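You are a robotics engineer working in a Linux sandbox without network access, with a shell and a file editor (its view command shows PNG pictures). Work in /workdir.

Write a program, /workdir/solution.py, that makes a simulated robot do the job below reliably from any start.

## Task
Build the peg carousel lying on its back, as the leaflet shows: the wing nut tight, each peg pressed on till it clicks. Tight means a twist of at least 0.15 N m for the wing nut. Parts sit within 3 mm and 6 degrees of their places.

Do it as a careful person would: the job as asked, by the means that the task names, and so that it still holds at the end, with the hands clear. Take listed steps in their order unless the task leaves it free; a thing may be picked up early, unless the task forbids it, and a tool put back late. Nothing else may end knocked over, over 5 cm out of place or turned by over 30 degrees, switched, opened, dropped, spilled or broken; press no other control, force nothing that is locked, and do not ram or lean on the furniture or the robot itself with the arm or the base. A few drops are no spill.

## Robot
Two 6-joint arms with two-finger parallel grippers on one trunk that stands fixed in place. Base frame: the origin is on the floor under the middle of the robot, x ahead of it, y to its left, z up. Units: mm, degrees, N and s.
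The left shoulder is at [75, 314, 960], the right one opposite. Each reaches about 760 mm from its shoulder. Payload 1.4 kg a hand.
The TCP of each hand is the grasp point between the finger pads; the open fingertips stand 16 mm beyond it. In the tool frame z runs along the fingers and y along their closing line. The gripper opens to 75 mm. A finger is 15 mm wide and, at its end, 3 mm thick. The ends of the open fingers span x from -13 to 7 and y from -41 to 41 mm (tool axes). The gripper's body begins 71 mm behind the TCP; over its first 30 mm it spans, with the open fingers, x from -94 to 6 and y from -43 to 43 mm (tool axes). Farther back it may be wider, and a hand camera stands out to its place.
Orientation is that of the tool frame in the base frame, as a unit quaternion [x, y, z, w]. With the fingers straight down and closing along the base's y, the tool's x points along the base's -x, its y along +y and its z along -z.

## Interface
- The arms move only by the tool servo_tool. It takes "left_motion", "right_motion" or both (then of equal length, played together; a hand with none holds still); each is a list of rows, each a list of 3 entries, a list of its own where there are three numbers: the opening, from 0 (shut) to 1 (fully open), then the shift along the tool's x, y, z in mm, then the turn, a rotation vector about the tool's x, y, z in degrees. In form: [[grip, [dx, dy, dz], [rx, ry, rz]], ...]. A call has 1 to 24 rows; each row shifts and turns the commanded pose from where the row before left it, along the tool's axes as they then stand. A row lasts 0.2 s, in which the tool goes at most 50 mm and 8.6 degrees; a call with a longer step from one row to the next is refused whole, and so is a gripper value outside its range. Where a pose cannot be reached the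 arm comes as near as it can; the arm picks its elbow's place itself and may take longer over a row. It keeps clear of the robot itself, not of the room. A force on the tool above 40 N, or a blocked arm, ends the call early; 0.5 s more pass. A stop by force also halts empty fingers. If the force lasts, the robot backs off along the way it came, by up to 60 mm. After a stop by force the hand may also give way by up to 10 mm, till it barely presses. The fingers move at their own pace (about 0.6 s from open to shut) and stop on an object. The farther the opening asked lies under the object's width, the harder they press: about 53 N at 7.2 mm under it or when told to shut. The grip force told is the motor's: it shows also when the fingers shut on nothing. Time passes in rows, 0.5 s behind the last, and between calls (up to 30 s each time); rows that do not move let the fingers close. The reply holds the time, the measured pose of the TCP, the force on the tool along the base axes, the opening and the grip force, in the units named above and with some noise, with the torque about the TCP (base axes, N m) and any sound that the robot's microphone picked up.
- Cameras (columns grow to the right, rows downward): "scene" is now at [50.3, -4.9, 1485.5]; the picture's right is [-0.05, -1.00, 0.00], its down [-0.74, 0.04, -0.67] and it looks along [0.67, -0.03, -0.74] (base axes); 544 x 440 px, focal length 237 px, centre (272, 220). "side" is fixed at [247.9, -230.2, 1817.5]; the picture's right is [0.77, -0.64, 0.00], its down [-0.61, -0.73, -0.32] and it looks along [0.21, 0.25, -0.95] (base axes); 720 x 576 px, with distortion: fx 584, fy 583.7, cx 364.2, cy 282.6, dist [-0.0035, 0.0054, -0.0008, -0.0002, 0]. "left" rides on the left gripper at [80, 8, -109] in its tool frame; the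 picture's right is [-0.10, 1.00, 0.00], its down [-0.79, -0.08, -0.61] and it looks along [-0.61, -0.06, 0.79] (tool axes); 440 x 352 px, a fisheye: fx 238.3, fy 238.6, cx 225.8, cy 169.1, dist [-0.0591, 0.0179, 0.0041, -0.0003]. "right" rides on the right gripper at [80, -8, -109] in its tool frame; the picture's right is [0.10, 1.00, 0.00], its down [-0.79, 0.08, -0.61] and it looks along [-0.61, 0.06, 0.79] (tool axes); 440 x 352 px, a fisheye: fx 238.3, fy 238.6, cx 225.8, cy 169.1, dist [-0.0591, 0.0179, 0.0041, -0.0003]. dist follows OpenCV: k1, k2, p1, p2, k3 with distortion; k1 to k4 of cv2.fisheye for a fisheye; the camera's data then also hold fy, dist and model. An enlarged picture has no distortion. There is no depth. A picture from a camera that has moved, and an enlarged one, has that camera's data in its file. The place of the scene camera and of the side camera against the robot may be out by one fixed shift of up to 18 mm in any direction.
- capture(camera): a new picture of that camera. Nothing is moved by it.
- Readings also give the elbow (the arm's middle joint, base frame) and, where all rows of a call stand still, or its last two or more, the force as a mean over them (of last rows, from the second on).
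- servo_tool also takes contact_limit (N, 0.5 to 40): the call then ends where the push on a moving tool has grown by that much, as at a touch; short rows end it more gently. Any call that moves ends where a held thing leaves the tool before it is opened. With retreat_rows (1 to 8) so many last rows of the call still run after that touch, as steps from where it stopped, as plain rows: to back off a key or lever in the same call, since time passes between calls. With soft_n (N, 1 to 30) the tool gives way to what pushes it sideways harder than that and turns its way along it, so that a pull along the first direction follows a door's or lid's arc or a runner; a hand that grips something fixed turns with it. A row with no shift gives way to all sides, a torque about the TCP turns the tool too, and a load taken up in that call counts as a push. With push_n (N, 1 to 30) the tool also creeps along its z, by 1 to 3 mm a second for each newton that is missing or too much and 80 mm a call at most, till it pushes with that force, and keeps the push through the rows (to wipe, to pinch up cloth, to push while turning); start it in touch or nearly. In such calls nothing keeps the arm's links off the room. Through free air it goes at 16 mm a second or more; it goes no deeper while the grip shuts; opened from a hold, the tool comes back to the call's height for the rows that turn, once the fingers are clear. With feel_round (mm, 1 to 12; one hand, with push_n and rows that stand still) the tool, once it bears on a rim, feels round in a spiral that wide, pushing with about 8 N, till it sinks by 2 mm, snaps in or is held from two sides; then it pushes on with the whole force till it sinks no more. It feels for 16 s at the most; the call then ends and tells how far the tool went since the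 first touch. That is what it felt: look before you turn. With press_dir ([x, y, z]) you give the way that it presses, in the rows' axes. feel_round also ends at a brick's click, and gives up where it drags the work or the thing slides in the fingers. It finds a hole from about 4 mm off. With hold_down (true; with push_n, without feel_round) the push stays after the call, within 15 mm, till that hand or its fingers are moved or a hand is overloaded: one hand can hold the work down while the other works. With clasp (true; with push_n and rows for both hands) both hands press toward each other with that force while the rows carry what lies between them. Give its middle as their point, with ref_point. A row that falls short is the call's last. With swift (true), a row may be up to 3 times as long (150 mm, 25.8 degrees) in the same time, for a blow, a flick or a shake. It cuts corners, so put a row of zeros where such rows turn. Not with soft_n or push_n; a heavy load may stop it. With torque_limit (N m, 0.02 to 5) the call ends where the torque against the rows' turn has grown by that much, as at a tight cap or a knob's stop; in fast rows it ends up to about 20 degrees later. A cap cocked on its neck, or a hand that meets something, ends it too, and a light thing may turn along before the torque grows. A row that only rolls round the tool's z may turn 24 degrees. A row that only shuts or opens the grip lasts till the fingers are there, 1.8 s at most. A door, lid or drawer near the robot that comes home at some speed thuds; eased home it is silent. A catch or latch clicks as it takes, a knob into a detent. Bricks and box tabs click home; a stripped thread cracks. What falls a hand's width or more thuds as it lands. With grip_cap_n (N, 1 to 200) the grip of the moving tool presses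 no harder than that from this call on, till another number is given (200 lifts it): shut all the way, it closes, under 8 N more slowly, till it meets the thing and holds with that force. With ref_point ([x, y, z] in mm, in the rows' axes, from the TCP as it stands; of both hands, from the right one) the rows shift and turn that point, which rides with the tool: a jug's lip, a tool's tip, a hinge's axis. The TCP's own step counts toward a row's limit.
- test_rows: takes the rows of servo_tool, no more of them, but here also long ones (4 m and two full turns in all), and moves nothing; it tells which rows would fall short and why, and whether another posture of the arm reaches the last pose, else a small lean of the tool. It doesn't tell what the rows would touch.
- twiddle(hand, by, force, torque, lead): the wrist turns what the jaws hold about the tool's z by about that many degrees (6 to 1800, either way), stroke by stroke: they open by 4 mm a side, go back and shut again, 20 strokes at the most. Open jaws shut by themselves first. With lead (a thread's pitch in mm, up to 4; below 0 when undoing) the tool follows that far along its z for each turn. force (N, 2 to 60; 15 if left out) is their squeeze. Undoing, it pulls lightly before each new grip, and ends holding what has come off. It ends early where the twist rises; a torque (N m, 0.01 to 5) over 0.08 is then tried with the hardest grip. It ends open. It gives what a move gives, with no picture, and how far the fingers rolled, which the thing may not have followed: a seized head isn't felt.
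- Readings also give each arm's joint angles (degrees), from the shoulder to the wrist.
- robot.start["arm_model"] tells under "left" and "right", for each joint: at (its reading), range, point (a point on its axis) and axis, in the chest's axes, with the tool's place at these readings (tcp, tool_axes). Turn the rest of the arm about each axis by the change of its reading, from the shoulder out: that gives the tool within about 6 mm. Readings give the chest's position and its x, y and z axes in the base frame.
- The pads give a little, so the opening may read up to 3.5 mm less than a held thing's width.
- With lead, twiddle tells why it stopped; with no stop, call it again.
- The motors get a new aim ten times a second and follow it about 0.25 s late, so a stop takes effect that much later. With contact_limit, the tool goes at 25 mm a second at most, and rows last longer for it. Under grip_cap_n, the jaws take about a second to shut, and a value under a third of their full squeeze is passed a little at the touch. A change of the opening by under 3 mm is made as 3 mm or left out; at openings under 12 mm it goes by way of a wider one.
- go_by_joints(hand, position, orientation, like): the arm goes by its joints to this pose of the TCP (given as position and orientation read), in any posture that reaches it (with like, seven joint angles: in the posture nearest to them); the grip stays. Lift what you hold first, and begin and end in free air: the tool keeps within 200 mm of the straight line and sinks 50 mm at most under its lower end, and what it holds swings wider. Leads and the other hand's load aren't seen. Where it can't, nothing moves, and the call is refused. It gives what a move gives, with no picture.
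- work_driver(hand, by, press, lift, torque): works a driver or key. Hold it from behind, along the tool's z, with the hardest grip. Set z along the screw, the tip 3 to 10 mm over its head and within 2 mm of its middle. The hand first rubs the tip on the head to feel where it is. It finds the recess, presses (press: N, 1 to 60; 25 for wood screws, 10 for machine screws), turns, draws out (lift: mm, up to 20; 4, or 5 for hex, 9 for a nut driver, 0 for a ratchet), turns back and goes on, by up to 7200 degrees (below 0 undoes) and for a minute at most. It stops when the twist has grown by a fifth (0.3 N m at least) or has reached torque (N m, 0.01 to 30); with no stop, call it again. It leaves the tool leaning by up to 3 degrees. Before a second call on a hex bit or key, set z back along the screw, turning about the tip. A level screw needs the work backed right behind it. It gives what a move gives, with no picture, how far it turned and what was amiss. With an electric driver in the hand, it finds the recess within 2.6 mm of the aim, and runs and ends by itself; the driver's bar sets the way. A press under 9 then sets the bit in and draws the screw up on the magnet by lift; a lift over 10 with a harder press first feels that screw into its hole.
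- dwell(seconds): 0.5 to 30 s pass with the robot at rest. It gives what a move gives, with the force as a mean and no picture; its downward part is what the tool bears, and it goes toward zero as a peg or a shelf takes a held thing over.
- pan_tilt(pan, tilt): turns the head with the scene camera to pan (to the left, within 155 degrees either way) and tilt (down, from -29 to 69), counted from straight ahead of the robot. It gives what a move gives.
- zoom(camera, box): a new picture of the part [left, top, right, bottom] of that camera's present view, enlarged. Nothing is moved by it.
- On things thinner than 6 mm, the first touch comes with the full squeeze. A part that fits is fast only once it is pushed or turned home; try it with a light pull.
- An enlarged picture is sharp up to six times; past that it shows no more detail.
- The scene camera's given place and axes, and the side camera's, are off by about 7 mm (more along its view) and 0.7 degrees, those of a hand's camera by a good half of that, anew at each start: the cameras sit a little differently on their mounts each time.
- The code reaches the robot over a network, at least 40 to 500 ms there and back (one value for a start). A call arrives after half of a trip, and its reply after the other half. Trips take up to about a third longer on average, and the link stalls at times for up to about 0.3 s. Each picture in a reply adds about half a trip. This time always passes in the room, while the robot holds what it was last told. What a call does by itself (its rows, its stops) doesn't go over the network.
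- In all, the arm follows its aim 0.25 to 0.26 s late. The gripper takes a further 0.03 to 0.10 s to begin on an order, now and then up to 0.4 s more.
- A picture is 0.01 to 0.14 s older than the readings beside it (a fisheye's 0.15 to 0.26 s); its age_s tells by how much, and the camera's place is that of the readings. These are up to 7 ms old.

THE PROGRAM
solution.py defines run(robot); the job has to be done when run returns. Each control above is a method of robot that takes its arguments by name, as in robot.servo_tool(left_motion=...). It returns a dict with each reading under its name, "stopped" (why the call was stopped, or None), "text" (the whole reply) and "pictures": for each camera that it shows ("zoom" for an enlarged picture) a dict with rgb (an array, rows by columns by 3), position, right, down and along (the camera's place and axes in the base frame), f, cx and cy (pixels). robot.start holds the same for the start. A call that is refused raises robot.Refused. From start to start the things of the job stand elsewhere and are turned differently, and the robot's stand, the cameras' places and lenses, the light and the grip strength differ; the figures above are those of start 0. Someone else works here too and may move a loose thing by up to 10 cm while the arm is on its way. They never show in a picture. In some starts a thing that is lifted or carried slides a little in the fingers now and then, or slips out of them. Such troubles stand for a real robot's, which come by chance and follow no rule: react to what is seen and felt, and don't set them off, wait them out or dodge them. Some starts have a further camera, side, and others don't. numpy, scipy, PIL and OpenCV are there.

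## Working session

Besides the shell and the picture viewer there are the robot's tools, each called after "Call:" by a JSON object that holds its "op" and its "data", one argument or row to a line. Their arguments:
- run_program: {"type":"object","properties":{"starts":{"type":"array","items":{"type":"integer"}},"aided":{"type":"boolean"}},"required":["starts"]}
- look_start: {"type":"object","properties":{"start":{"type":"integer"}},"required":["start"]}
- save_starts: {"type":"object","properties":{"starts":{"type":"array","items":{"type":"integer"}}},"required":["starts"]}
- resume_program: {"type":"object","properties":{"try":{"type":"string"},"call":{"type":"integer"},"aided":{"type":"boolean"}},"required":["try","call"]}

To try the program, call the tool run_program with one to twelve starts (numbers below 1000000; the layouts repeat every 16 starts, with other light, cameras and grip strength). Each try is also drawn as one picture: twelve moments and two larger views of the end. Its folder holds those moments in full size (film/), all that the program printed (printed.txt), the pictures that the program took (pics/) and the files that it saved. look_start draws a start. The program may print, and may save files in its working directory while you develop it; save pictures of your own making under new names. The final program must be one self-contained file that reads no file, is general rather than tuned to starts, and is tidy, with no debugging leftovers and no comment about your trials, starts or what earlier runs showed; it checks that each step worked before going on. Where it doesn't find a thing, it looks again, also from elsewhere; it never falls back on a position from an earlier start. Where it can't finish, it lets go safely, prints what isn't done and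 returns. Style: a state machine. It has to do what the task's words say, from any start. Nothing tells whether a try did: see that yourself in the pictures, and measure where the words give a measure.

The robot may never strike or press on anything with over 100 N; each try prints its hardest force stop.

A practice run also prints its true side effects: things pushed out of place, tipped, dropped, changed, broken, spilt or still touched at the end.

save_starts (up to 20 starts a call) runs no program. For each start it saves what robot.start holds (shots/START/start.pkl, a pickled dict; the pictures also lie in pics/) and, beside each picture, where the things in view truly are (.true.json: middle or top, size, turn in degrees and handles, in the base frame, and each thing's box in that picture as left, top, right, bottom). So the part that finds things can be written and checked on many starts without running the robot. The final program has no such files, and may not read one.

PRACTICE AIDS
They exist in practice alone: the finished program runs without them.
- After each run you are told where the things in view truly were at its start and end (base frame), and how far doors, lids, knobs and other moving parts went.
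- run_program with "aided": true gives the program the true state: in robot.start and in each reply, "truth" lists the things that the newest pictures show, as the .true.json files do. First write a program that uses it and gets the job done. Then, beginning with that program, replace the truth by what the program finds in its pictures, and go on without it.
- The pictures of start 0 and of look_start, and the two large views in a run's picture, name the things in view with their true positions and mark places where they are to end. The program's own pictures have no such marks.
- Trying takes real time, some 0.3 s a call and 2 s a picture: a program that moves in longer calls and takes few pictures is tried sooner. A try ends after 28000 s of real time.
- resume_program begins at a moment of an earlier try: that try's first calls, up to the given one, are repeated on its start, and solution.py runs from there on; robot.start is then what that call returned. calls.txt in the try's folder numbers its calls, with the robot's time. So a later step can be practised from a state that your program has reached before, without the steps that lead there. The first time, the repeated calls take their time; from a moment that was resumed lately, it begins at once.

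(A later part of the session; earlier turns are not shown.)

Call:
{"op": "run_program", "data": {
  "starts": [100,101,102,103,104,105,106,107,108,109,110,111]
}}

```text
start 100: the program ran to its end; ended at 1505 s after 955 calls; force stops 0; side effects: none; picture: runs/041_start100/film.png
truly, at the start (base frame, mm): carousel hub middle [621.0, -77.0, 761.0], turned -98.0 degrees; carousel arm middle [417.0, 230.0, 758.0], turned -90.0 degrees; carousel arm middle [460.0, 230.0, 758.0], turned -90.0 degrees; carousel arm middle [503.0, 230.0, 758.0], turned -90.0 degrees; carousel arm middle [546.0, 230.0, 758.0], turned -90.0 degrees; carousel arm middle [589.0, 230.0, 758.0], turned -90.0 degrees; carousel arm middle [632.0, 230.0, 758.0], turned -90.0 degrees; locking disc middle [600.0, -320.0, 749.0], turned -90.0 degrees; swivel peg middle [440.0, -295.0, 781.0], turned -90.0 degrees; swivel peg middle [440.0, -370.0, 781.0], turned -90.0 degrees; swivel peg middle [440.0, -445.0, 781.0], turned -90.0 degrees; swivel peg middle [510.0, -295.0, 781.0], turned -90.0 degrees; swivel peg middle [510.0, -370.0, 781.0], turned -90.0 degrees; swivel peg middle [510.0, -445.0, 781.0], turned -90.0 degrees; wing nut middle [600.0, -425.0, 755.0], turned -90.0 degrees; peg tray middle [525.0, -370.0, 746.0], turned -90.0 degrees
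truly, at the end (base frame, mm): carousel hub middle [476.0, -102.0, 761.0], turned -147.0 degrees; carousel arm middle [459.0, -141.0, 754.0], turned -88.0 degrees; carousel arm middle [518.0, -103.0, 754.0], turned -27.0 degrees; carousel arm middle [399.0, -110.0, 754.0], turned -145.0 degrees; carousel arm middle [394.0, -42.0, 754.0], turned 155.0 degrees; carousel arm middle [450.0, -3.0, 754.0], turned 96.0 degrees; carousel arm middle [513.0, -32.0, 754.0], turned 35.0 degrees; locking disc middle [457.0, -71.0, 763.0], turned -170.0 degrees; swivel peg middle [361.0, -137.0, 795.0], turned 36.0 degrees; swivel peg middle [551.0, -5.0, 795.0], turned -144.0 degrees; swivel peg middle [445.0, 44.0, 795.0], turned 95.0 degrees; swivel peg middle [351.0, -22.0, 795.0], turned 156.0 degrees; swivel peg middle [461.0, -187.0, 795.0], turned -87.0 degrees; swivel peg middle [560.0, -124.0, 795.0], turned -27.0 degrees; wing nut middle [456.0, -71.0, 779.0], turned 52.0 degrees; peg tray middle [523.0, -370.0, 746.0], turned -90.0 degrees
shift_hub: the hub is out of reach
The carousel is built.

start 101: the program ran to its end; ended at 1359 s after 919 calls; force stops 0; side effects: none; picture: runs/041_start101/film.png
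truly, at the start (base frame, mm): carousel hub middle [524.0, -21.0, 761.0], turned -149.0 degrees; carousel arm middle [418.0, 246.0, 758.0], turned -87.0 degrees; carousel arm middle [460.0, 248.0, 758.0], turned -87.0 degrees; carousel arm middle [503.0, 250.0, 758.0], turned -87.0 degrees; carousel arm middle [546.0, 252.0, 758.0], turned -87.0 degrees; carousel arm middle [589.0, 254.0, 758.0], turned -87.0 degrees; carousel arm middle [632.0, 256.0, 758.0], turned -87.0 degrees; locking disc middle [620.0, -278.0, 749.0], turned -97.0 degrees; swivel peg middle [465.0, -233.0, 781.0], turned -97.0 degrees; swivel peg middle [455.0, -307.0, 781.0], turned -97.0 degrees; swivel peg middle [446.0, -381.0, 781.0], turned -97.0 degrees; swivel peg middle [534.0, -242.0, 781.0], turned -97.0 degrees; swivel peg middle [525.0, -316.0, 781.0], turned -97.0 degrees; swivel peg middle [515.0, -390.0, 781.0], turned -97.0 degrees; wing nut middle [607.0, -382.0, 755.0], turned -97.0 degrees; peg tray middle [540.0, -318.0, 746.0], turned -97.0 degrees
truly, at the end (base frame, mm): carousel hub middle [485.0, -49.0, 761.0], turned -121.0 degrees; carousel arm middle [522.0, -32.0, 754.0], turned -3.0 degrees; carousel arm middle [486.0, -91.0, 754.0], turned -63.0 degrees; carousel arm middle [419.0, -90.0, 754.0], turned -119.0 degrees; carousel arm middle [487.0, 30.0, 754.0], turned 60.0 degrees; carousel arm middle [383.0, -31.0, 754.0], turned -178.0 degrees; carousel arm middle [417.0, 30.0, 754.0], turned 122.0 degrees; locking disc middle [453.0, -29.0, 763.0], turned -173.0 degrees; swivel peg middle [569.0, -34.0, 795.0], turned 178.0 degrees; swivel peg middle [511.0, 70.0, 795.0], turned 60.0 degrees; swivel peg middle [507.0, -133.0, 795.0], turned 118.0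 degrees; swivel peg middle [393.0, 69.0, 795.0], turned 123.0 degrees; swivel peg middle [337.0, -32.0, 795.0], turned 1.0 degrees; swivel peg middle [396.0, -131.0, 795.0], turned -119.0 degrees; wing nut middle [453.0, -30.0, 779.0], turned 80.0 degrees; peg tray middle [538.0, -318.0, 746.0], turned -97.0 degrees
fetch: a part is not where it was seen before
The carousel is built.

start 102: the program ran to its end; ended at 1469 s after 934 calls; force stops 0; side effects: none; picture: runs/041_start102/film.png
truly, at the start (base frame, mm): carousel hub middle [584.0, -132.0, 761.0], turned -67.0 degrees; carousel arm middle [415.0, 192.0, 758.0], turned -89.0 degrees; carousel arm middle [458.0, 193.0, 758.0], turned -89.0 degrees; carousel arm middle [501.0, 193.0, 758.0], turned -89.0 degrees; carousel arm middle [544.0, 194.0, 758.0], turned -89.0 degrees; carousel arm middle [587.0, 194.0, 758.0], turned -89.0 degrees; carousel arm middle [630.0, 195.0, 758.0], turned -89.0 degrees; locking disc middle [576.0, -353.0, 749.0], turned -85.0 degrees; swivel peg middle [414.0, -342.0, 781.0], turned -85.0 degrees; swivel peg middle [421.0, -417.0, 781.0], turned -85.0 degrees; swivel peg middle [427.0, -491.0, 781.0], turned -85.0 degrees; swivel peg middle [484.0, -336.0, 781.0], turned -85.0 degrees; swivel peg middle [491.0, -410.0, 781.0], turned -85.0 degrees; swivel peg middle [497.0, -485.0, 781.0], turned -85.0 degrees; wing nut middle [585.0, -457.0, 755.0], turned -85.0 degrees; arm tray middle [523.0, 194.0, 746.0], turned -89.0 degrees
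truly, at the end (base frame, mm): carousel hub middle [499.0, -92.0, 761.0], turned -62.0 degrees; carousel arm middle [502.0, -50.0, 754.0], turned 60.0 degrees; carousel arm middle [536.0, -110.0, 754.0], turned 0.0 degrees; carousel arm middle [501.0, -171.0, 754.0], turned -60.0 degrees; carousel arm middle [431.0, -168.0, 754.0], turned -122.0 degrees; carousel arm middle [398.0, -108.0, 754.0], turned 178.0 degrees; carousel arm middle [433.0, -50.0, 754.0], turned 121.0 degrees; locking disc middle [467.0, -109.0, 763.0], turned 56.0 degrees; swivel peg middle [406.0, -208.0, 795.0], turned -121.0 degrees; swivel peg middle [351.0, -106.0, 795.0], turned -1.0 degrees; swivel peg middle [409.0, -10.0, 795.0], turned -59.0 degrees; swivel peg middle [525.0, -9.0, 795.0], turned -120.0 degrees; swivel peg middle [583.0, -110.0, 795.0], turned 0.0 degrees; swivel peg middle [524.0, -211.0, 795.0], turned -60.0 degrees; wing nut middle [467.0, -110.0, 779.0], turned 138.0 degrees; peg tray middle [504.0, -409.0, 746.0], turned -85.0 degrees
The carousel is built.

start 103: the program ran to its end; ended at 1589 s after 913 calls; force stops 0; side effects: none; picture: runs/041_start103/film.png
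truly, at the start (base frame, mm): carousel hub middle [427.0, -163.0, 761.0], turned 138.0 degrees; carousel arm middle [271.0, 167.0, 758.0], turned -97.0 degrees; carousel arm middle [314.0, 162.0, 758.0], turned -97.0 degrees; carousel arm middle [357.0, 157.0, 758.0], turned -97.0 degrees; carousel arm middle [400.0, 152.0, 758.0], turned -97.0 degrees; carousel arm middle [442.0, 146.0, 758.0], turned -97.0 degrees; carousel arm middle [485.0, 141.0, 758.0], turned -97.0 degrees; locking disc middle [450.0, -370.0, 749.0], turned -90.0 degrees; swivel peg middle [290.0, -345.0, 781.0], turned -90.0 degrees; swivel peg middle [290.0, -420.0, 781.0], turned -90.0 degrees; swivel peg middle [290.0, -495.0, 781.0], turned -90.0 degrees; swivel peg middle [360.0, -345.0, 781.0], turned -90.0 degrees; swivel peg middle [360.0, -420.0, 781.0], turned -90.0 degrees; swivel peg middle [360.0, -495.0, 781.0], turned -90.0 degrees; wing nut middle [450.0, -475.0, 755.0], turned -90.0 degrees; arm tray middle [378.0, 154.0, 746.0], turned -97.0 degrees
truly, at the end (base frame, mm): carousel hub middle [322.0, -148.0, 761.0], turned 119.0 degrees; carousel arm middle [423.0, -133.0, 754.0], turned -3.0 degrees; carousel arm middle [321.0, -70.0, 754.0], turned 118.0 degrees; carousel arm middle [318.0, -190.0, 754.0], turned -120.0 degrees; carousel arm middle [285.0, -129.0, 754.0], turned 178.0 degrees; carousel arm middle [390.0, -72.0, 754.0], turned 58.0 degrees; carousel arm middle [387.0, -192.0, 754.0], turned -62.0 degrees; locking disc middle [354.0, -131.0, 763.0], turned 175.0 degrees; swivel peg middle [295.0, -231.0, 795.0], turned 61.0 degrees; swivel peg middle [415.0, -32.0, 795.0], turned 59.0 degrees; swivel peg middle [409.0, -233.0, 795.0], turned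 -62.0 degrees; swivel peg middle [238.0, -128.0, 795.0], turned 179.0 degrees; swivel peg middle [470.0, -136.0, 795.0], turned -3.0 degrees; swivel peg middle [299.0, -28.0, 795.0], turned 119.0 degrees; wing nut middle [354.0, -131.0, 779.0], turned -43.0 degrees; peg tray middle [375.0, -419.0, 746.0], turned -90.0 degrees
The carousel is built.

start 104: the program ran to its end; ended at 1512 s after 1012 calls; force stops 0; side effects: none; picture: runs/041_start104/film.png
truly, at the start (base frame, mm): carousel hub middle [422.0, 72.0, 761.0], turned 85.0 degrees; carousel arm middle [318.0, 397.0, 758.0], turned -98.0 degrees; carousel arm middle [361.0, 391.0, 758.0], turned -98.0 degrees; carousel arm middle [403.0, 384.0, 758.0], turned -98.0 degrees; carousel arm middle [446.0, 378.0, 758.0], turned -98.0 degrees; carousel arm middle [488.0, 372.0, 758.0], turned -98.0 degrees; carousel arm middle [531.0, 366.0, 758.0], turned -98.0 degrees; locking disc middle [493.0, -170.0, 749.0], turned -93.0 degrees; swivel peg middle [335.0, -138.0, 781.0], turned -93.0 degrees; swivel peg middle [331.0, -213.0, 781.0], turned -93.0 degrees; swivel peg middle [328.0, -288.0, 781.0], turned -93.0 degrees; swivel peg middle [404.0, -141.0, 781.0], turned -93.0 degrees; swivel peg middle [401.0, -216.0, 781.0], turned -93.0 degrees; swivel peg middle [398.0, -291.0, 781.0], turned -93.0 degrees; wing nut middle [488.0, -275.0, 755.0], turned -93.0 degrees; arm tray middle [425.0, 382.0, 746.0], turned -98.0 degrees
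truly, at the end (base frame, mm): carousel hub middle [344.0, 38.0, 761.0], turned 142.0 degrees; carousel arm middle [422.0, 26.0, 754.0], turned -35.0 degrees; carousel arm middle [430.0, 94.0, 754.0], turned 25.0 degrees; carousel arm middle [375.0, 136.0, 754.0], turned 85.0 degrees; carousel arm middle [311.0, 108.0, 754.0], turned 144.0 degrees; carousel arm middle [304.0, 39.0, 754.0], turned -155.0 degrees; carousel arm middle [359.0, -2.0, 754.0], turned -95.0 degrees; locking disc middle [367.0, 66.0, 763.0], turned 98.0 degrees; swivel peg middle [473.0, 114.0, 795.0], turned 25.0 degrees; swivel peg middle [261.0, 20.0, 795.0], turned -155.0 degrees; swivel peg middle [460.0, -1.0, 795.0], turned 145.0 degrees; swivel peg middle [379.0, 182.0, 795.0], turned -94.0 degrees; swivel peg middle [274.0, 135.0, 795.0], turned 144.0 degrees; swivel peg middle [355.0, -48.0, 795.0], turned -95.0 degrees; wing nut middle [367.0, 67.0, 779.0], turned -16.0 degrees; arm tray middle [425.0, 382.0, 746.0], turned -98.0 degrees
shift_hub: a part is not where it was seen before
press: stopped in row 1 (right hand): the arm was blocked; the commanded pose is now the measured one
press: stopped in row 3 (right hand): the arm was blocked; the commanded pose is now the measured one
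The carousel is built.

start 105: the program ran to its end; ended at 1436 s after 888 calls; force stops 0; side effects: none; picture: runs/041_start105/film.png
truly, at the start (base frame, mm): carousel hub middle [543.0, -87.0, 761.0], turned 22.0 degrees; carousel arm middle [424.0, 153.0, 758.0], turned -75.0 degrees; carousel arm middle [465.0, 165.0, 758.0], turned -75.0 degrees; carousel arm middle [507.0, 176.0, 758.0], turned -75.0 degrees; carousel arm middle [558.0, 179.0, 758.0], turned -79.0 degrees; carousel arm middle [590.0, 199.0, 758.0], turned -75.0 degrees; carousel arm middle [631.0, 211.0, 758.0], turned -75.0 degrees; locking disc middle [586.0, -301.0, 749.0], turned -86.0 degrees; swivel peg middle [424.0, -288.0, 781.0], turned -86.0 degrees; swivel peg middle [430.0, -363.0, 781.0], turned -86.0 degrees; swivel peg middle [436.0, -438.0, 781.0], turned -86.0 degrees; swivel peg middle [494.0, -283.0, 781.0], turned -86.0 degrees; swivel peg middle [500.0, -357.0, 781.0], turned -86.0 degrees; swivel peg middle [506.0, -432.0, 781.0], turned -86.0 degrees; wing nut middle [594.0, -405.0, 755.0], turned -86.0 degrees; peg tray middle [515.0, -356.0, 746.0], turned -86.0 degrees
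truly, at the end (base frame, mm): carousel hub middle [494.0, -67.0, 761.0], turned -57.0 degrees; carousel arm middle [494.0, -26.0, 754.0], turned 64.0 degrees; carousel arm middle [532.0, -84.0, 754.0], turned 3.0 degrees; carousel arm middle [502.0, -144.0, 754.0], turned -54.0 degrees; carousel arm middle [433.0, -150.0, 754.0], turned -114.0 degrees; carousel arm middle [394.0, -93.0, 754.0], turned -174.0 degrees; carousel arm middle [424.0, -30.0, 754.0], turned 125.0 degrees; locking disc middle [462.0, -87.0, 763.0], turned -88.0 degrees; swivel peg middle [515.0, 16.0, 795.0], turned -116.0 degrees; swivel peg middle [414.0, -192.0, 795.0], turned -115.0 degrees; swivel peg middle [529.0, -182.0, 795.0], turned -55.0 degrees; swivel peg middle [348.0, -98.0, 795.0], turned -174.0 degrees; swivel peg middle [579.0, -81.0, 795.0], turned 3.0 degrees; swivel peg middle [397.0, 8.0, 795.0], turned -55.0 degrees; wing nut middle [463.0, -87.0, 779.0], turned 138.0 degrees; peg tray middle [513.0, -356.0, 746.0], turned -86.0 degrees
release: the arm is not to be seen on its seat
The carousel is built.

start 106: the program ran to its end; ended at 1339 s after 875 calls; force stops 0; side effects: none; picture: runs/041_start106/film.png
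truly, at the start (base frame, mm): carousel hub middle [497.0, 2.0, 761.0], turned -159.0 degrees; carousel arm middle [314.0, 346.0, 758.0], turned -92.0 degrees; carousel arm middle [357.0, 345.0, 758.0], turned -92.0 degrees; carousel arm middle [400.0, 343.0, 758.0], turned -92.0 degrees; carousel arm middle [443.0, 341.0, 758.0], turned -92.0 degrees; carousel arm middle [486.0, 340.0, 758.0], turned -92.0 degrees; carousel arm middle [529.0, 338.0, 758.0], turned -92.0 degrees; locking disc middle [507.0, -220.0, 749.0], turned -93.0 degrees; swivel peg middle [349.0, -186.0, 781.0], turned -93.0 degrees; swivel peg middle [345.0, -261.0, 781.0], turned -93.0 degrees; swivel peg middle [341.0, -336.0, 781.0], turned -93.0 degrees; swivel peg middle [419.0, -190.0, 781.0], turned -93.0 degrees; swivel peg middle [415.0, -265.0, 781.0], turned -93.0 degrees; swivel peg middle [410.0, -340.0, 781.0], turned -93.0 degrees; wing nut middle [501.0, -325.0, 755.0], turned -93.0 degrees; peg tray middle [430.0, -266.0, 746.0], turned -93.0 degrees
truly, at the end (base frame, mm): carousel hub middle [324.0, 30.0, 761.0], turned 108.0 degrees; carousel arm middle [379.0, -24.0, 754.0], turned -74.0 degrees; carousel arm middle [335.0, 107.0, 754.0], turned 111.0 degrees; carousel arm middle [312.0, -9.0, 754.0], turned -133.0 degrees; carousel arm middle [291.0, 54.0, 754.0], turned 170.0 degrees; carousel arm middle [403.0, 95.0, 754.0], turned 51.0 degrees; carousel arm middle [427.0, 29.0, 754.0], turned -11.0 degrees; locking disc middle [359.0, 42.0, 763.0], turned 123.0 degrees; swivel peg middle [280.0, -43.0, 795.0], turned 48.0 degrees; swivel peg middle [433.0, 132.0, 795.0], turned -129.0 degrees; swivel peg middle [319.0, 151.0, 795.0], turned 112.0 degrees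; swivel peg middle [245.0, 62.0, 795.0], turned 170.0 degrees; swivel peg middle [392.0, -69.0, 795.0], turned -74.0 degrees; swivel peg middle [473.0, 20.0, 795.0], turned -10.0 degrees; wing nut middle [359.0, 42.0, 779.0], turned 129.0 degrees; arm tray middle [422.0, 342.0, 746.0], turned -92.0 degrees
fetch: a part is not where it was seen before
The carousel is built.

start 107: the program ran to its end; ended at 1719 s after 875 calls; force stops 0; side effects: none; picture: runs/041_start107/film.png
truly, at the start (base frame, mm): carousel hub middle [499.0, -86.0, 761.0], turned 128.0 degrees; carousel arm middle [417.0, 227.0, 758.0], turned -96.0 degrees; carousel arm middle [460.0, 222.0, 758.0], turned -96.0 degrees; carousel arm middle [492.0, 205.0, 758.0], turned 82.0 degrees; carousel arm middle [546.0, 213.0, 758.0], turned -96.0 degrees; carousel arm middle [588.0, 208.0, 758.0], turned -96.0 degrees; carousel arm middle [631.0, 204.0, 758.0], turned -96.0 degrees; locking disc middle [592.0, -306.0, 749.0], turned -90.0 degrees; swivel peg middle [432.0, -282.0, 781.0], turned -90.0 degrees; swivel peg middle [432.0, -357.0, 781.0], turned -90.0 degrees; swivel peg middle [433.0, -432.0, 781.0], turned -90.0 degrees; swivel peg middle [502.0, -281.0, 781.0], turned -90.0 degrees; swivel peg middle [502.0, -356.0, 781.0], turned -90.0 degrees; swivel peg middle [503.0, -431.0, 781.0], turned -90.0 degrees; wing nut middle [593.0, -411.0, 755.0], turned -90.0 degrees; peg tray middle [517.0, -356.0, 746.0], turned -90.0 degrees
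truly, at the end (base frame, mm): carousel hub middle [490.0, -91.0, 761.0], turned -124.0 degrees; carousel arm middle [528.0, -74.0, 754.0], turned -2.0 degrees; carousel arm middle [422.0, -129.0, 754.0], turned -121.0 degrees; carousel arm middle [391.0, -67.0, 754.0], turned 178.0 degrees; carousel arm middle [491.0, -133.0, 754.0], turned -62.0 degrees; carousel arm middle [428.0, -9.0, 754.0], turned 118.0 degrees; carousel arm middle [497.0, -13.0, 754.0], turned 58.0 degrees; locking disc middle [460.0, -71.0, 763.0], turned -165.0 degrees; swivel peg middle [575.0, -76.0, 795.0], turned 177.0 degrees; swivel peg middle [344.0, -66.0, 795.0], turned 178.0 degrees; swivel peg middle [521.0, 27.0, 795.0], turned 58.0 degrees; swivel peg middle [406.0, 32.0, 795.0], turned 119.0 degrees; swivel peg middle [398.0, -169.0, 795.0], turned 59.0 degrees; swivel peg middle [513.0, -174.0, 795.0], turned 119.0 degrees; wing nut middle [460.0, -71.0, 779.0], turned 68.0 degrees; peg tray middle [516.0, -356.0, 746.0], turned -90.0 degrees
The carousel is built.

start 108: the program ran to its end; ended at 1553 s after 886 calls; force stops 0; side effects: none; picture: runs/041_start108/film.png
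truly, at the start (base frame, mm): carousel hub middle [529.0, -46.0, 761.0], turned -88.0 degrees; carousel arm middle [412.0, 195.0, 758.0], turned -58.0 degrees; carousel arm middle [448.0, 218.0, 758.0], turned -58.0 degrees; carousel arm middle [485.0, 240.0, 758.0], turned -58.0 degrees; carousel arm middle [522.0, 263.0, 758.0], turned -58.0 degrees; carousel arm middle [558.0, 285.0, 758.0], turned -58.0 degrees; carousel arm middle [595.0, 308.0, 758.0], turned -58.0 degrees; locking disc middle [573.0, -269.0, 749.0], turned -96.0 degrees; swivel peg middle [417.0, -228.0, 781.0], turned -96.0 degrees; swivel peg middle [409.0, -303.0, 781.0], turned -96.0 degrees; swivel peg middle [401.0, -377.0, 781.0], turned -96.0 degrees; swivel peg middle [486.0, -235.0, 781.0], turned -96.0 degrees; swivel peg middle [479.0, -310.0, 781.0], turned -96.0 degrees; swivel peg middle [471.0, -384.0, 781.0], turned -96.0 degrees; wing nut middle [562.0, -374.0, 755.0], turned -96.0 degrees; peg tray middle [494.0, -311.0, 746.0], turned -96.0 degrees
truly, at the end (base frame, mm): carousel hub middle [416.0, 1.0, 761.0], turned -6.0 degrees; carousel arm middle [385.0, 28.0, 754.0], turned 111.0 degrees; carousel arm middle [453.0, 19.0, 754.0], turned 52.0 degrees; carousel arm middle [481.0, -42.0, 754.0], turned -3.0 degrees; carousel arm middle [442.0, -99.0, 754.0], turned -63.0 degrees; carousel arm middle [373.0, -93.0, 754.0], turned -123.0 degrees; carousel arm middle [343.0, -28.0, 754.0], turned 173.0 degrees; locking disc middle [412.0, -37.0, 763.0], turned -15.0 degrees; swivel peg middle [368.0, 71.0, 795.0], turned -68.0 degrees; swivel peg middle [347.0, -132.0, 795.0], turned -124.0 degrees; swivel peg middle [482.0, 56.0, 795.0], turned 53.0 degrees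; swivel peg middle [463.0, -140.0, 795.0], turned 117.0 degrees; swivel peg middle [527.0, -44.0, 795.0], turned 178.0 degrees; swivel peg middle [297.0, -22.0, 795.0], turned 172.0 degrees; wing nut middle [412.0, -36.0, 779.0], turned -167.0 degrees; peg tray middle [492.0, -311.0, 746.0], turned -96.0 degrees
The carousel is built.

start 109: the program ran to its end; ended at 805 s after 482 calls; force stops 0; side effects: none; picture: runs/041_start109/film.png
truly, at the start (base frame, mm): carousel hub middle [436.0, 59.0, 761.0], turned 0.0 degrees; carousel arm middle [316.0, 343.0, 758.0], turned -92.0 degrees; carousel arm middle [359.0, 341.0, 758.0], turned -92.0 degrees; carousel arm middle [402.0, 340.0, 758.0], turned -92.0 degrees; carousel arm middle [445.0, 338.0, 758.0], turned -92.0 degrees; carousel arm middle [488.0, 336.0, 758.0], turned -92.0 degrees; carousel arm middle [531.0, 334.0, 758.0], turned -92.0 degrees; locking disc middle [524.0, -212.0, 749.0], turned -93.0 degrees; swivel peg middle [366.0, -177.0, 781.0], turned -93.0 degrees; swivel peg middle [362.0, -252.0, 781.0], turned -93.0 degrees; swivel peg middle [357.0, -327.0, 781.0], turned -93.0 degrees; swivel peg middle [436.0, -181.0, 781.0], turned -93.0 degrees; swivel peg middle [431.0, -256.0, 781.0], turned -93.0 degrees; swivel peg middle [427.0, -331.0, 781.0], turned -93.0 degrees; wing nut middle [518.0, -316.0, 755.0], turned -93.0 degrees; arm tray middle [424.0, 339.0, 746.0], turned -92.0 degrees
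truly, at the end (base frame, mm): carousel hub middle [339.0, 77.0, 761.0], turned 32.0 degrees; carousel arm middle [311.0, 341.0, 758.0], turned -90.0 degrees; carousel arm middle [334.0, 348.0, 758.0], turned -84.0 degrees; carousel arm middle [299.0, 80.0, 754.0], turned 149.0 degrees; carousel arm middle [358.0, 115.0, 754.0], turned 89.0 degrees; carousel arm middle [418.0, 81.0, 754.0], turned 29.0 degrees; carousel arm middle [419.0, 12.0, 754.0], turned -31.0 degrees; locking disc middle [524.0, -212.0, 749.0], turned -93.0 degrees; swivel peg middle [366.0, -177.0, 781.0], turned -93.0 degrees; swivel peg middle [362.0, -252.0, 781.0], turned -93.0 degrees; swivel peg middle [357.0, -327.0, 781.0], turned -93.0 degrees; swivel peg middle [436.0, -181.0, 781.0], turned -93.0 degrees; swivel peg middle [431.0, -256.0, 781.0], turned -93.0 degrees; swivel peg middle [427.0, -331.0, 781.0], turned -93.0 degrees; wing nut middle [518.0, -316.0, 755.0], turned -93.0 degrees; arm tray middle [424.0, 339.0, 746.0], turned -92.0 degrees
align: the arm is not to be seen in the fingers
align: the arm will not line up
fetch: no arm is to be had
fetch: no arm is to be had
fetch: no arm is to be had
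fetch: no arm is to be had
fetch: no arm is to be had
fetch: no arm is to be had
Not done: arm, arm, disc, wing nut, peg, peg, peg, peg, peg, peg, tightening the wing nut

start 110: the program ran to its end; ended at 1480 s after 950 calls; force stops 0; side effects: none; picture: runs/041_start110/film.png
truly, at the start (base frame, mm): carousel hub middle [542.0, -75.0, 761.0], turned 14.0 degrees; carousel arm middle [422.0, 216.0, 758.0], turned -92.0 degrees; carousel arm middle [465.0, 215.0, 758.0], turned -92.0 degrees; carousel arm middle [508.0, 214.0, 758.0], turned -92.0 degrees; carousel arm middle [551.0, 212.0, 758.0], turned -92.0 degrees; carousel arm middle [594.0, 211.0, 758.0], turned -92.0 degrees; carousel arm middle [637.0, 210.0, 758.0], turned -92.0 degrees; locking disc middle [569.0, -306.0, 749.0], turned -81.0 degrees; swivel peg middle [407.0, -305.0, 781.0], turned -81.0 degrees; swivel peg middle [419.0, -379.0, 781.0], turned -81.0 degrees; swivel peg middle [430.0, -453.0, 781.0], turned -81.0 degrees; swivel peg middle [476.0, -295.0, 781.0], turned -81.0 degrees; swivel peg middle [488.0, -369.0, 781.0], turned -81.0 degrees; swivel peg middle [499.0, -443.0, 781.0], turned -81.0 degrees; wing nut middle [585.0, -409.0, 755.0], turned -81.0 degrees; peg tray middle [503.0, -366.0, 746.0], turned -81.0 degrees
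truly, at the end (base frame, mm): carousel hub middle [436.0, -104.0, 761.0], turned 138.0 degrees; carousel arm middle [394.0, -98.0, 754.0], turned -162.0 degrees; carousel arm middle [446.0, -145.0, 754.0], turned -102.0 degrees; carousel arm middle [408.0, -31.0, 754.0], turned 140.0 degrees; carousel arm middle [473.0, -9.0, 754.0], turned 81.0 degrees; carousel arm middle [526.0, -54.0, 754.0], turned 21.0 degrees; carousel arm middle [513.0, -122.0, 754.0], turned -41.0 degrees; locking disc middle [461.0, -77.0, 763.0], turned -135.0 degrees; swivel peg middle [569.0, -37.0, 795.0], turned 21.0 degrees; swivel peg middle [350.0, -112.0, 795.0], turned -162.0 degrees; swivel peg middle [548.0, -152.0, 795.0], turned -39.0 degrees; swivel peg middle [437.0, -191.0, 795.0], turned 79.0 degrees; swivel peg middle [481.0, 37.0, 795.0], turned 82.0 degrees; swivel peg middle [372.0, -1.0, 795.0], turned -39.0 degrees; wing nut middle [461.0, -77.0, 779.0], turned -26.0 degrees; peg tray middle [501.0, -366.0, 746.0], turned -81.0 degrees
The carousel is built.

start 111: the program ran to its end; ended at 1409 s after 868 calls; force stops 0; side effects: none; picture: runs/041_start111/film.png
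truly, at the start (base frame, mm): carousel hub middle [474.0, -80.0, 761.0], turned -160.0 degrees; carousel arm middle [354.0, 178.0, 758.0], turned -92.0 degrees; carousel arm middle [397.0, 177.0, 758.0], turned -92.0 degrees; carousel arm middle [440.0, 175.0, 758.0], turned -92.0 degrees; carousel arm middle [483.0, 174.0, 758.0], turned -92.0 degrees; carousel arm middle [526.0, 173.0, 758.0], turned -92.0 degrees; carousel arm middle [569.0, 172.0, 758.0], turned -92.0 degrees; locking disc middle [550.0, -320.0, 749.0], turned -90.0 degrees; swivel peg middle [390.0, -295.0, 781.0], turned -90.0 degrees; swivel peg middle [390.0, -370.0, 781.0], turned -90.0 degrees; swivel peg middle [390.0, -445.0, 781.0], turned -90.0 degrees; swivel peg middle [460.0, -295.0, 781.0], turned -90.0 degrees; swivel peg middle [460.0, -370.0, 781.0], turned -90.0 degrees; swivel peg middle [460.0, -445.0, 781.0], turned -90.0 degrees; wing nut middle [550.0, -425.0, 755.0], turned -90.0 degrees; peg tray middle [475.0, -370.0, 746.0], turned -90.0 degrees
truly, at the end (base frame, mm): carousel hub middle [381.0, -58.0, 761.0], turned 14.0 degrees; carousel arm middle [408.0, -26.0, 754.0], turned 76.0 degrees; carousel arm middle [341.0, -45.0, 754.0], turned 137.0 degrees; carousel arm middle [457.0, -75.0, 754.0], turned 16.0 degrees; carousel arm middle [440.0, -143.0, 754.0], turned -44.0 degrees; carousel arm middle [373.0, -160.0, 754.0], turned -104.0 degrees; carousel arm middle [324.0, -112.0, 754.0], turned -163.0 degrees; locking disc middle [391.0, -94.0, 763.0], turned 116.0 degrees; swivel peg middle [307.0, -13.0, 795.0], turned 137.0 degrees; swivel peg middle [362.0, -206.0, 795.0], turned 77.0 degrees; swivel peg middle [279.0, -126.0, 795.0], turned 17.0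 degrees; swivel peg middle [473.0, -175.0, 795.0], turned 137.0 degrees; swivel peg middle [419.0, 19.0, 795.0], turned 76.0 degrees; swivel peg middle [502.0, -63.0, 795.0], turned 16.0 degrees; wing nut middle [390.0, -94.0, 779.0], turned -149.0 degrees; peg tray middle [474.0, -370.0, 746.0], turned -90.0 degrees
shift_hub: a part is not where it was seen before
The carousel is built.
```

```bash
cd /workdir && ls && ls runs | tail -5 && ls runs/041* -d && wc -l src/*.py && cmp final.py solution.py && echo same
```

```text
dev
final.py
pics
runs
shots
solution.py
src
src_bak032
src_bak033
src_bak034
src_bak037
src_bak039
src_bak040
start0
tools
v
041_start107
041_start108
041_start109
041_start110
041_start111
runs/041_start100
runs/041_start101
runs/041_start102
runs/041_start103
runs/041_start104
runs/041_start105
runs/041_start106
runs/041_start107
runs/041_start108
runs/041_start109
runs/041_start110
runs/041_start111
  102 src/a_head.py
  123 src/b_shapes.py
   76 src/c_parts.py
  226 src/d_view.py
   64 src/e_kin.py
  223 src/f_hand.py
  155 src/g_find.py
  251 src/h_plan.py
  107 src/i_table.py
  561 src/j_job.py
 1888 total
same
```

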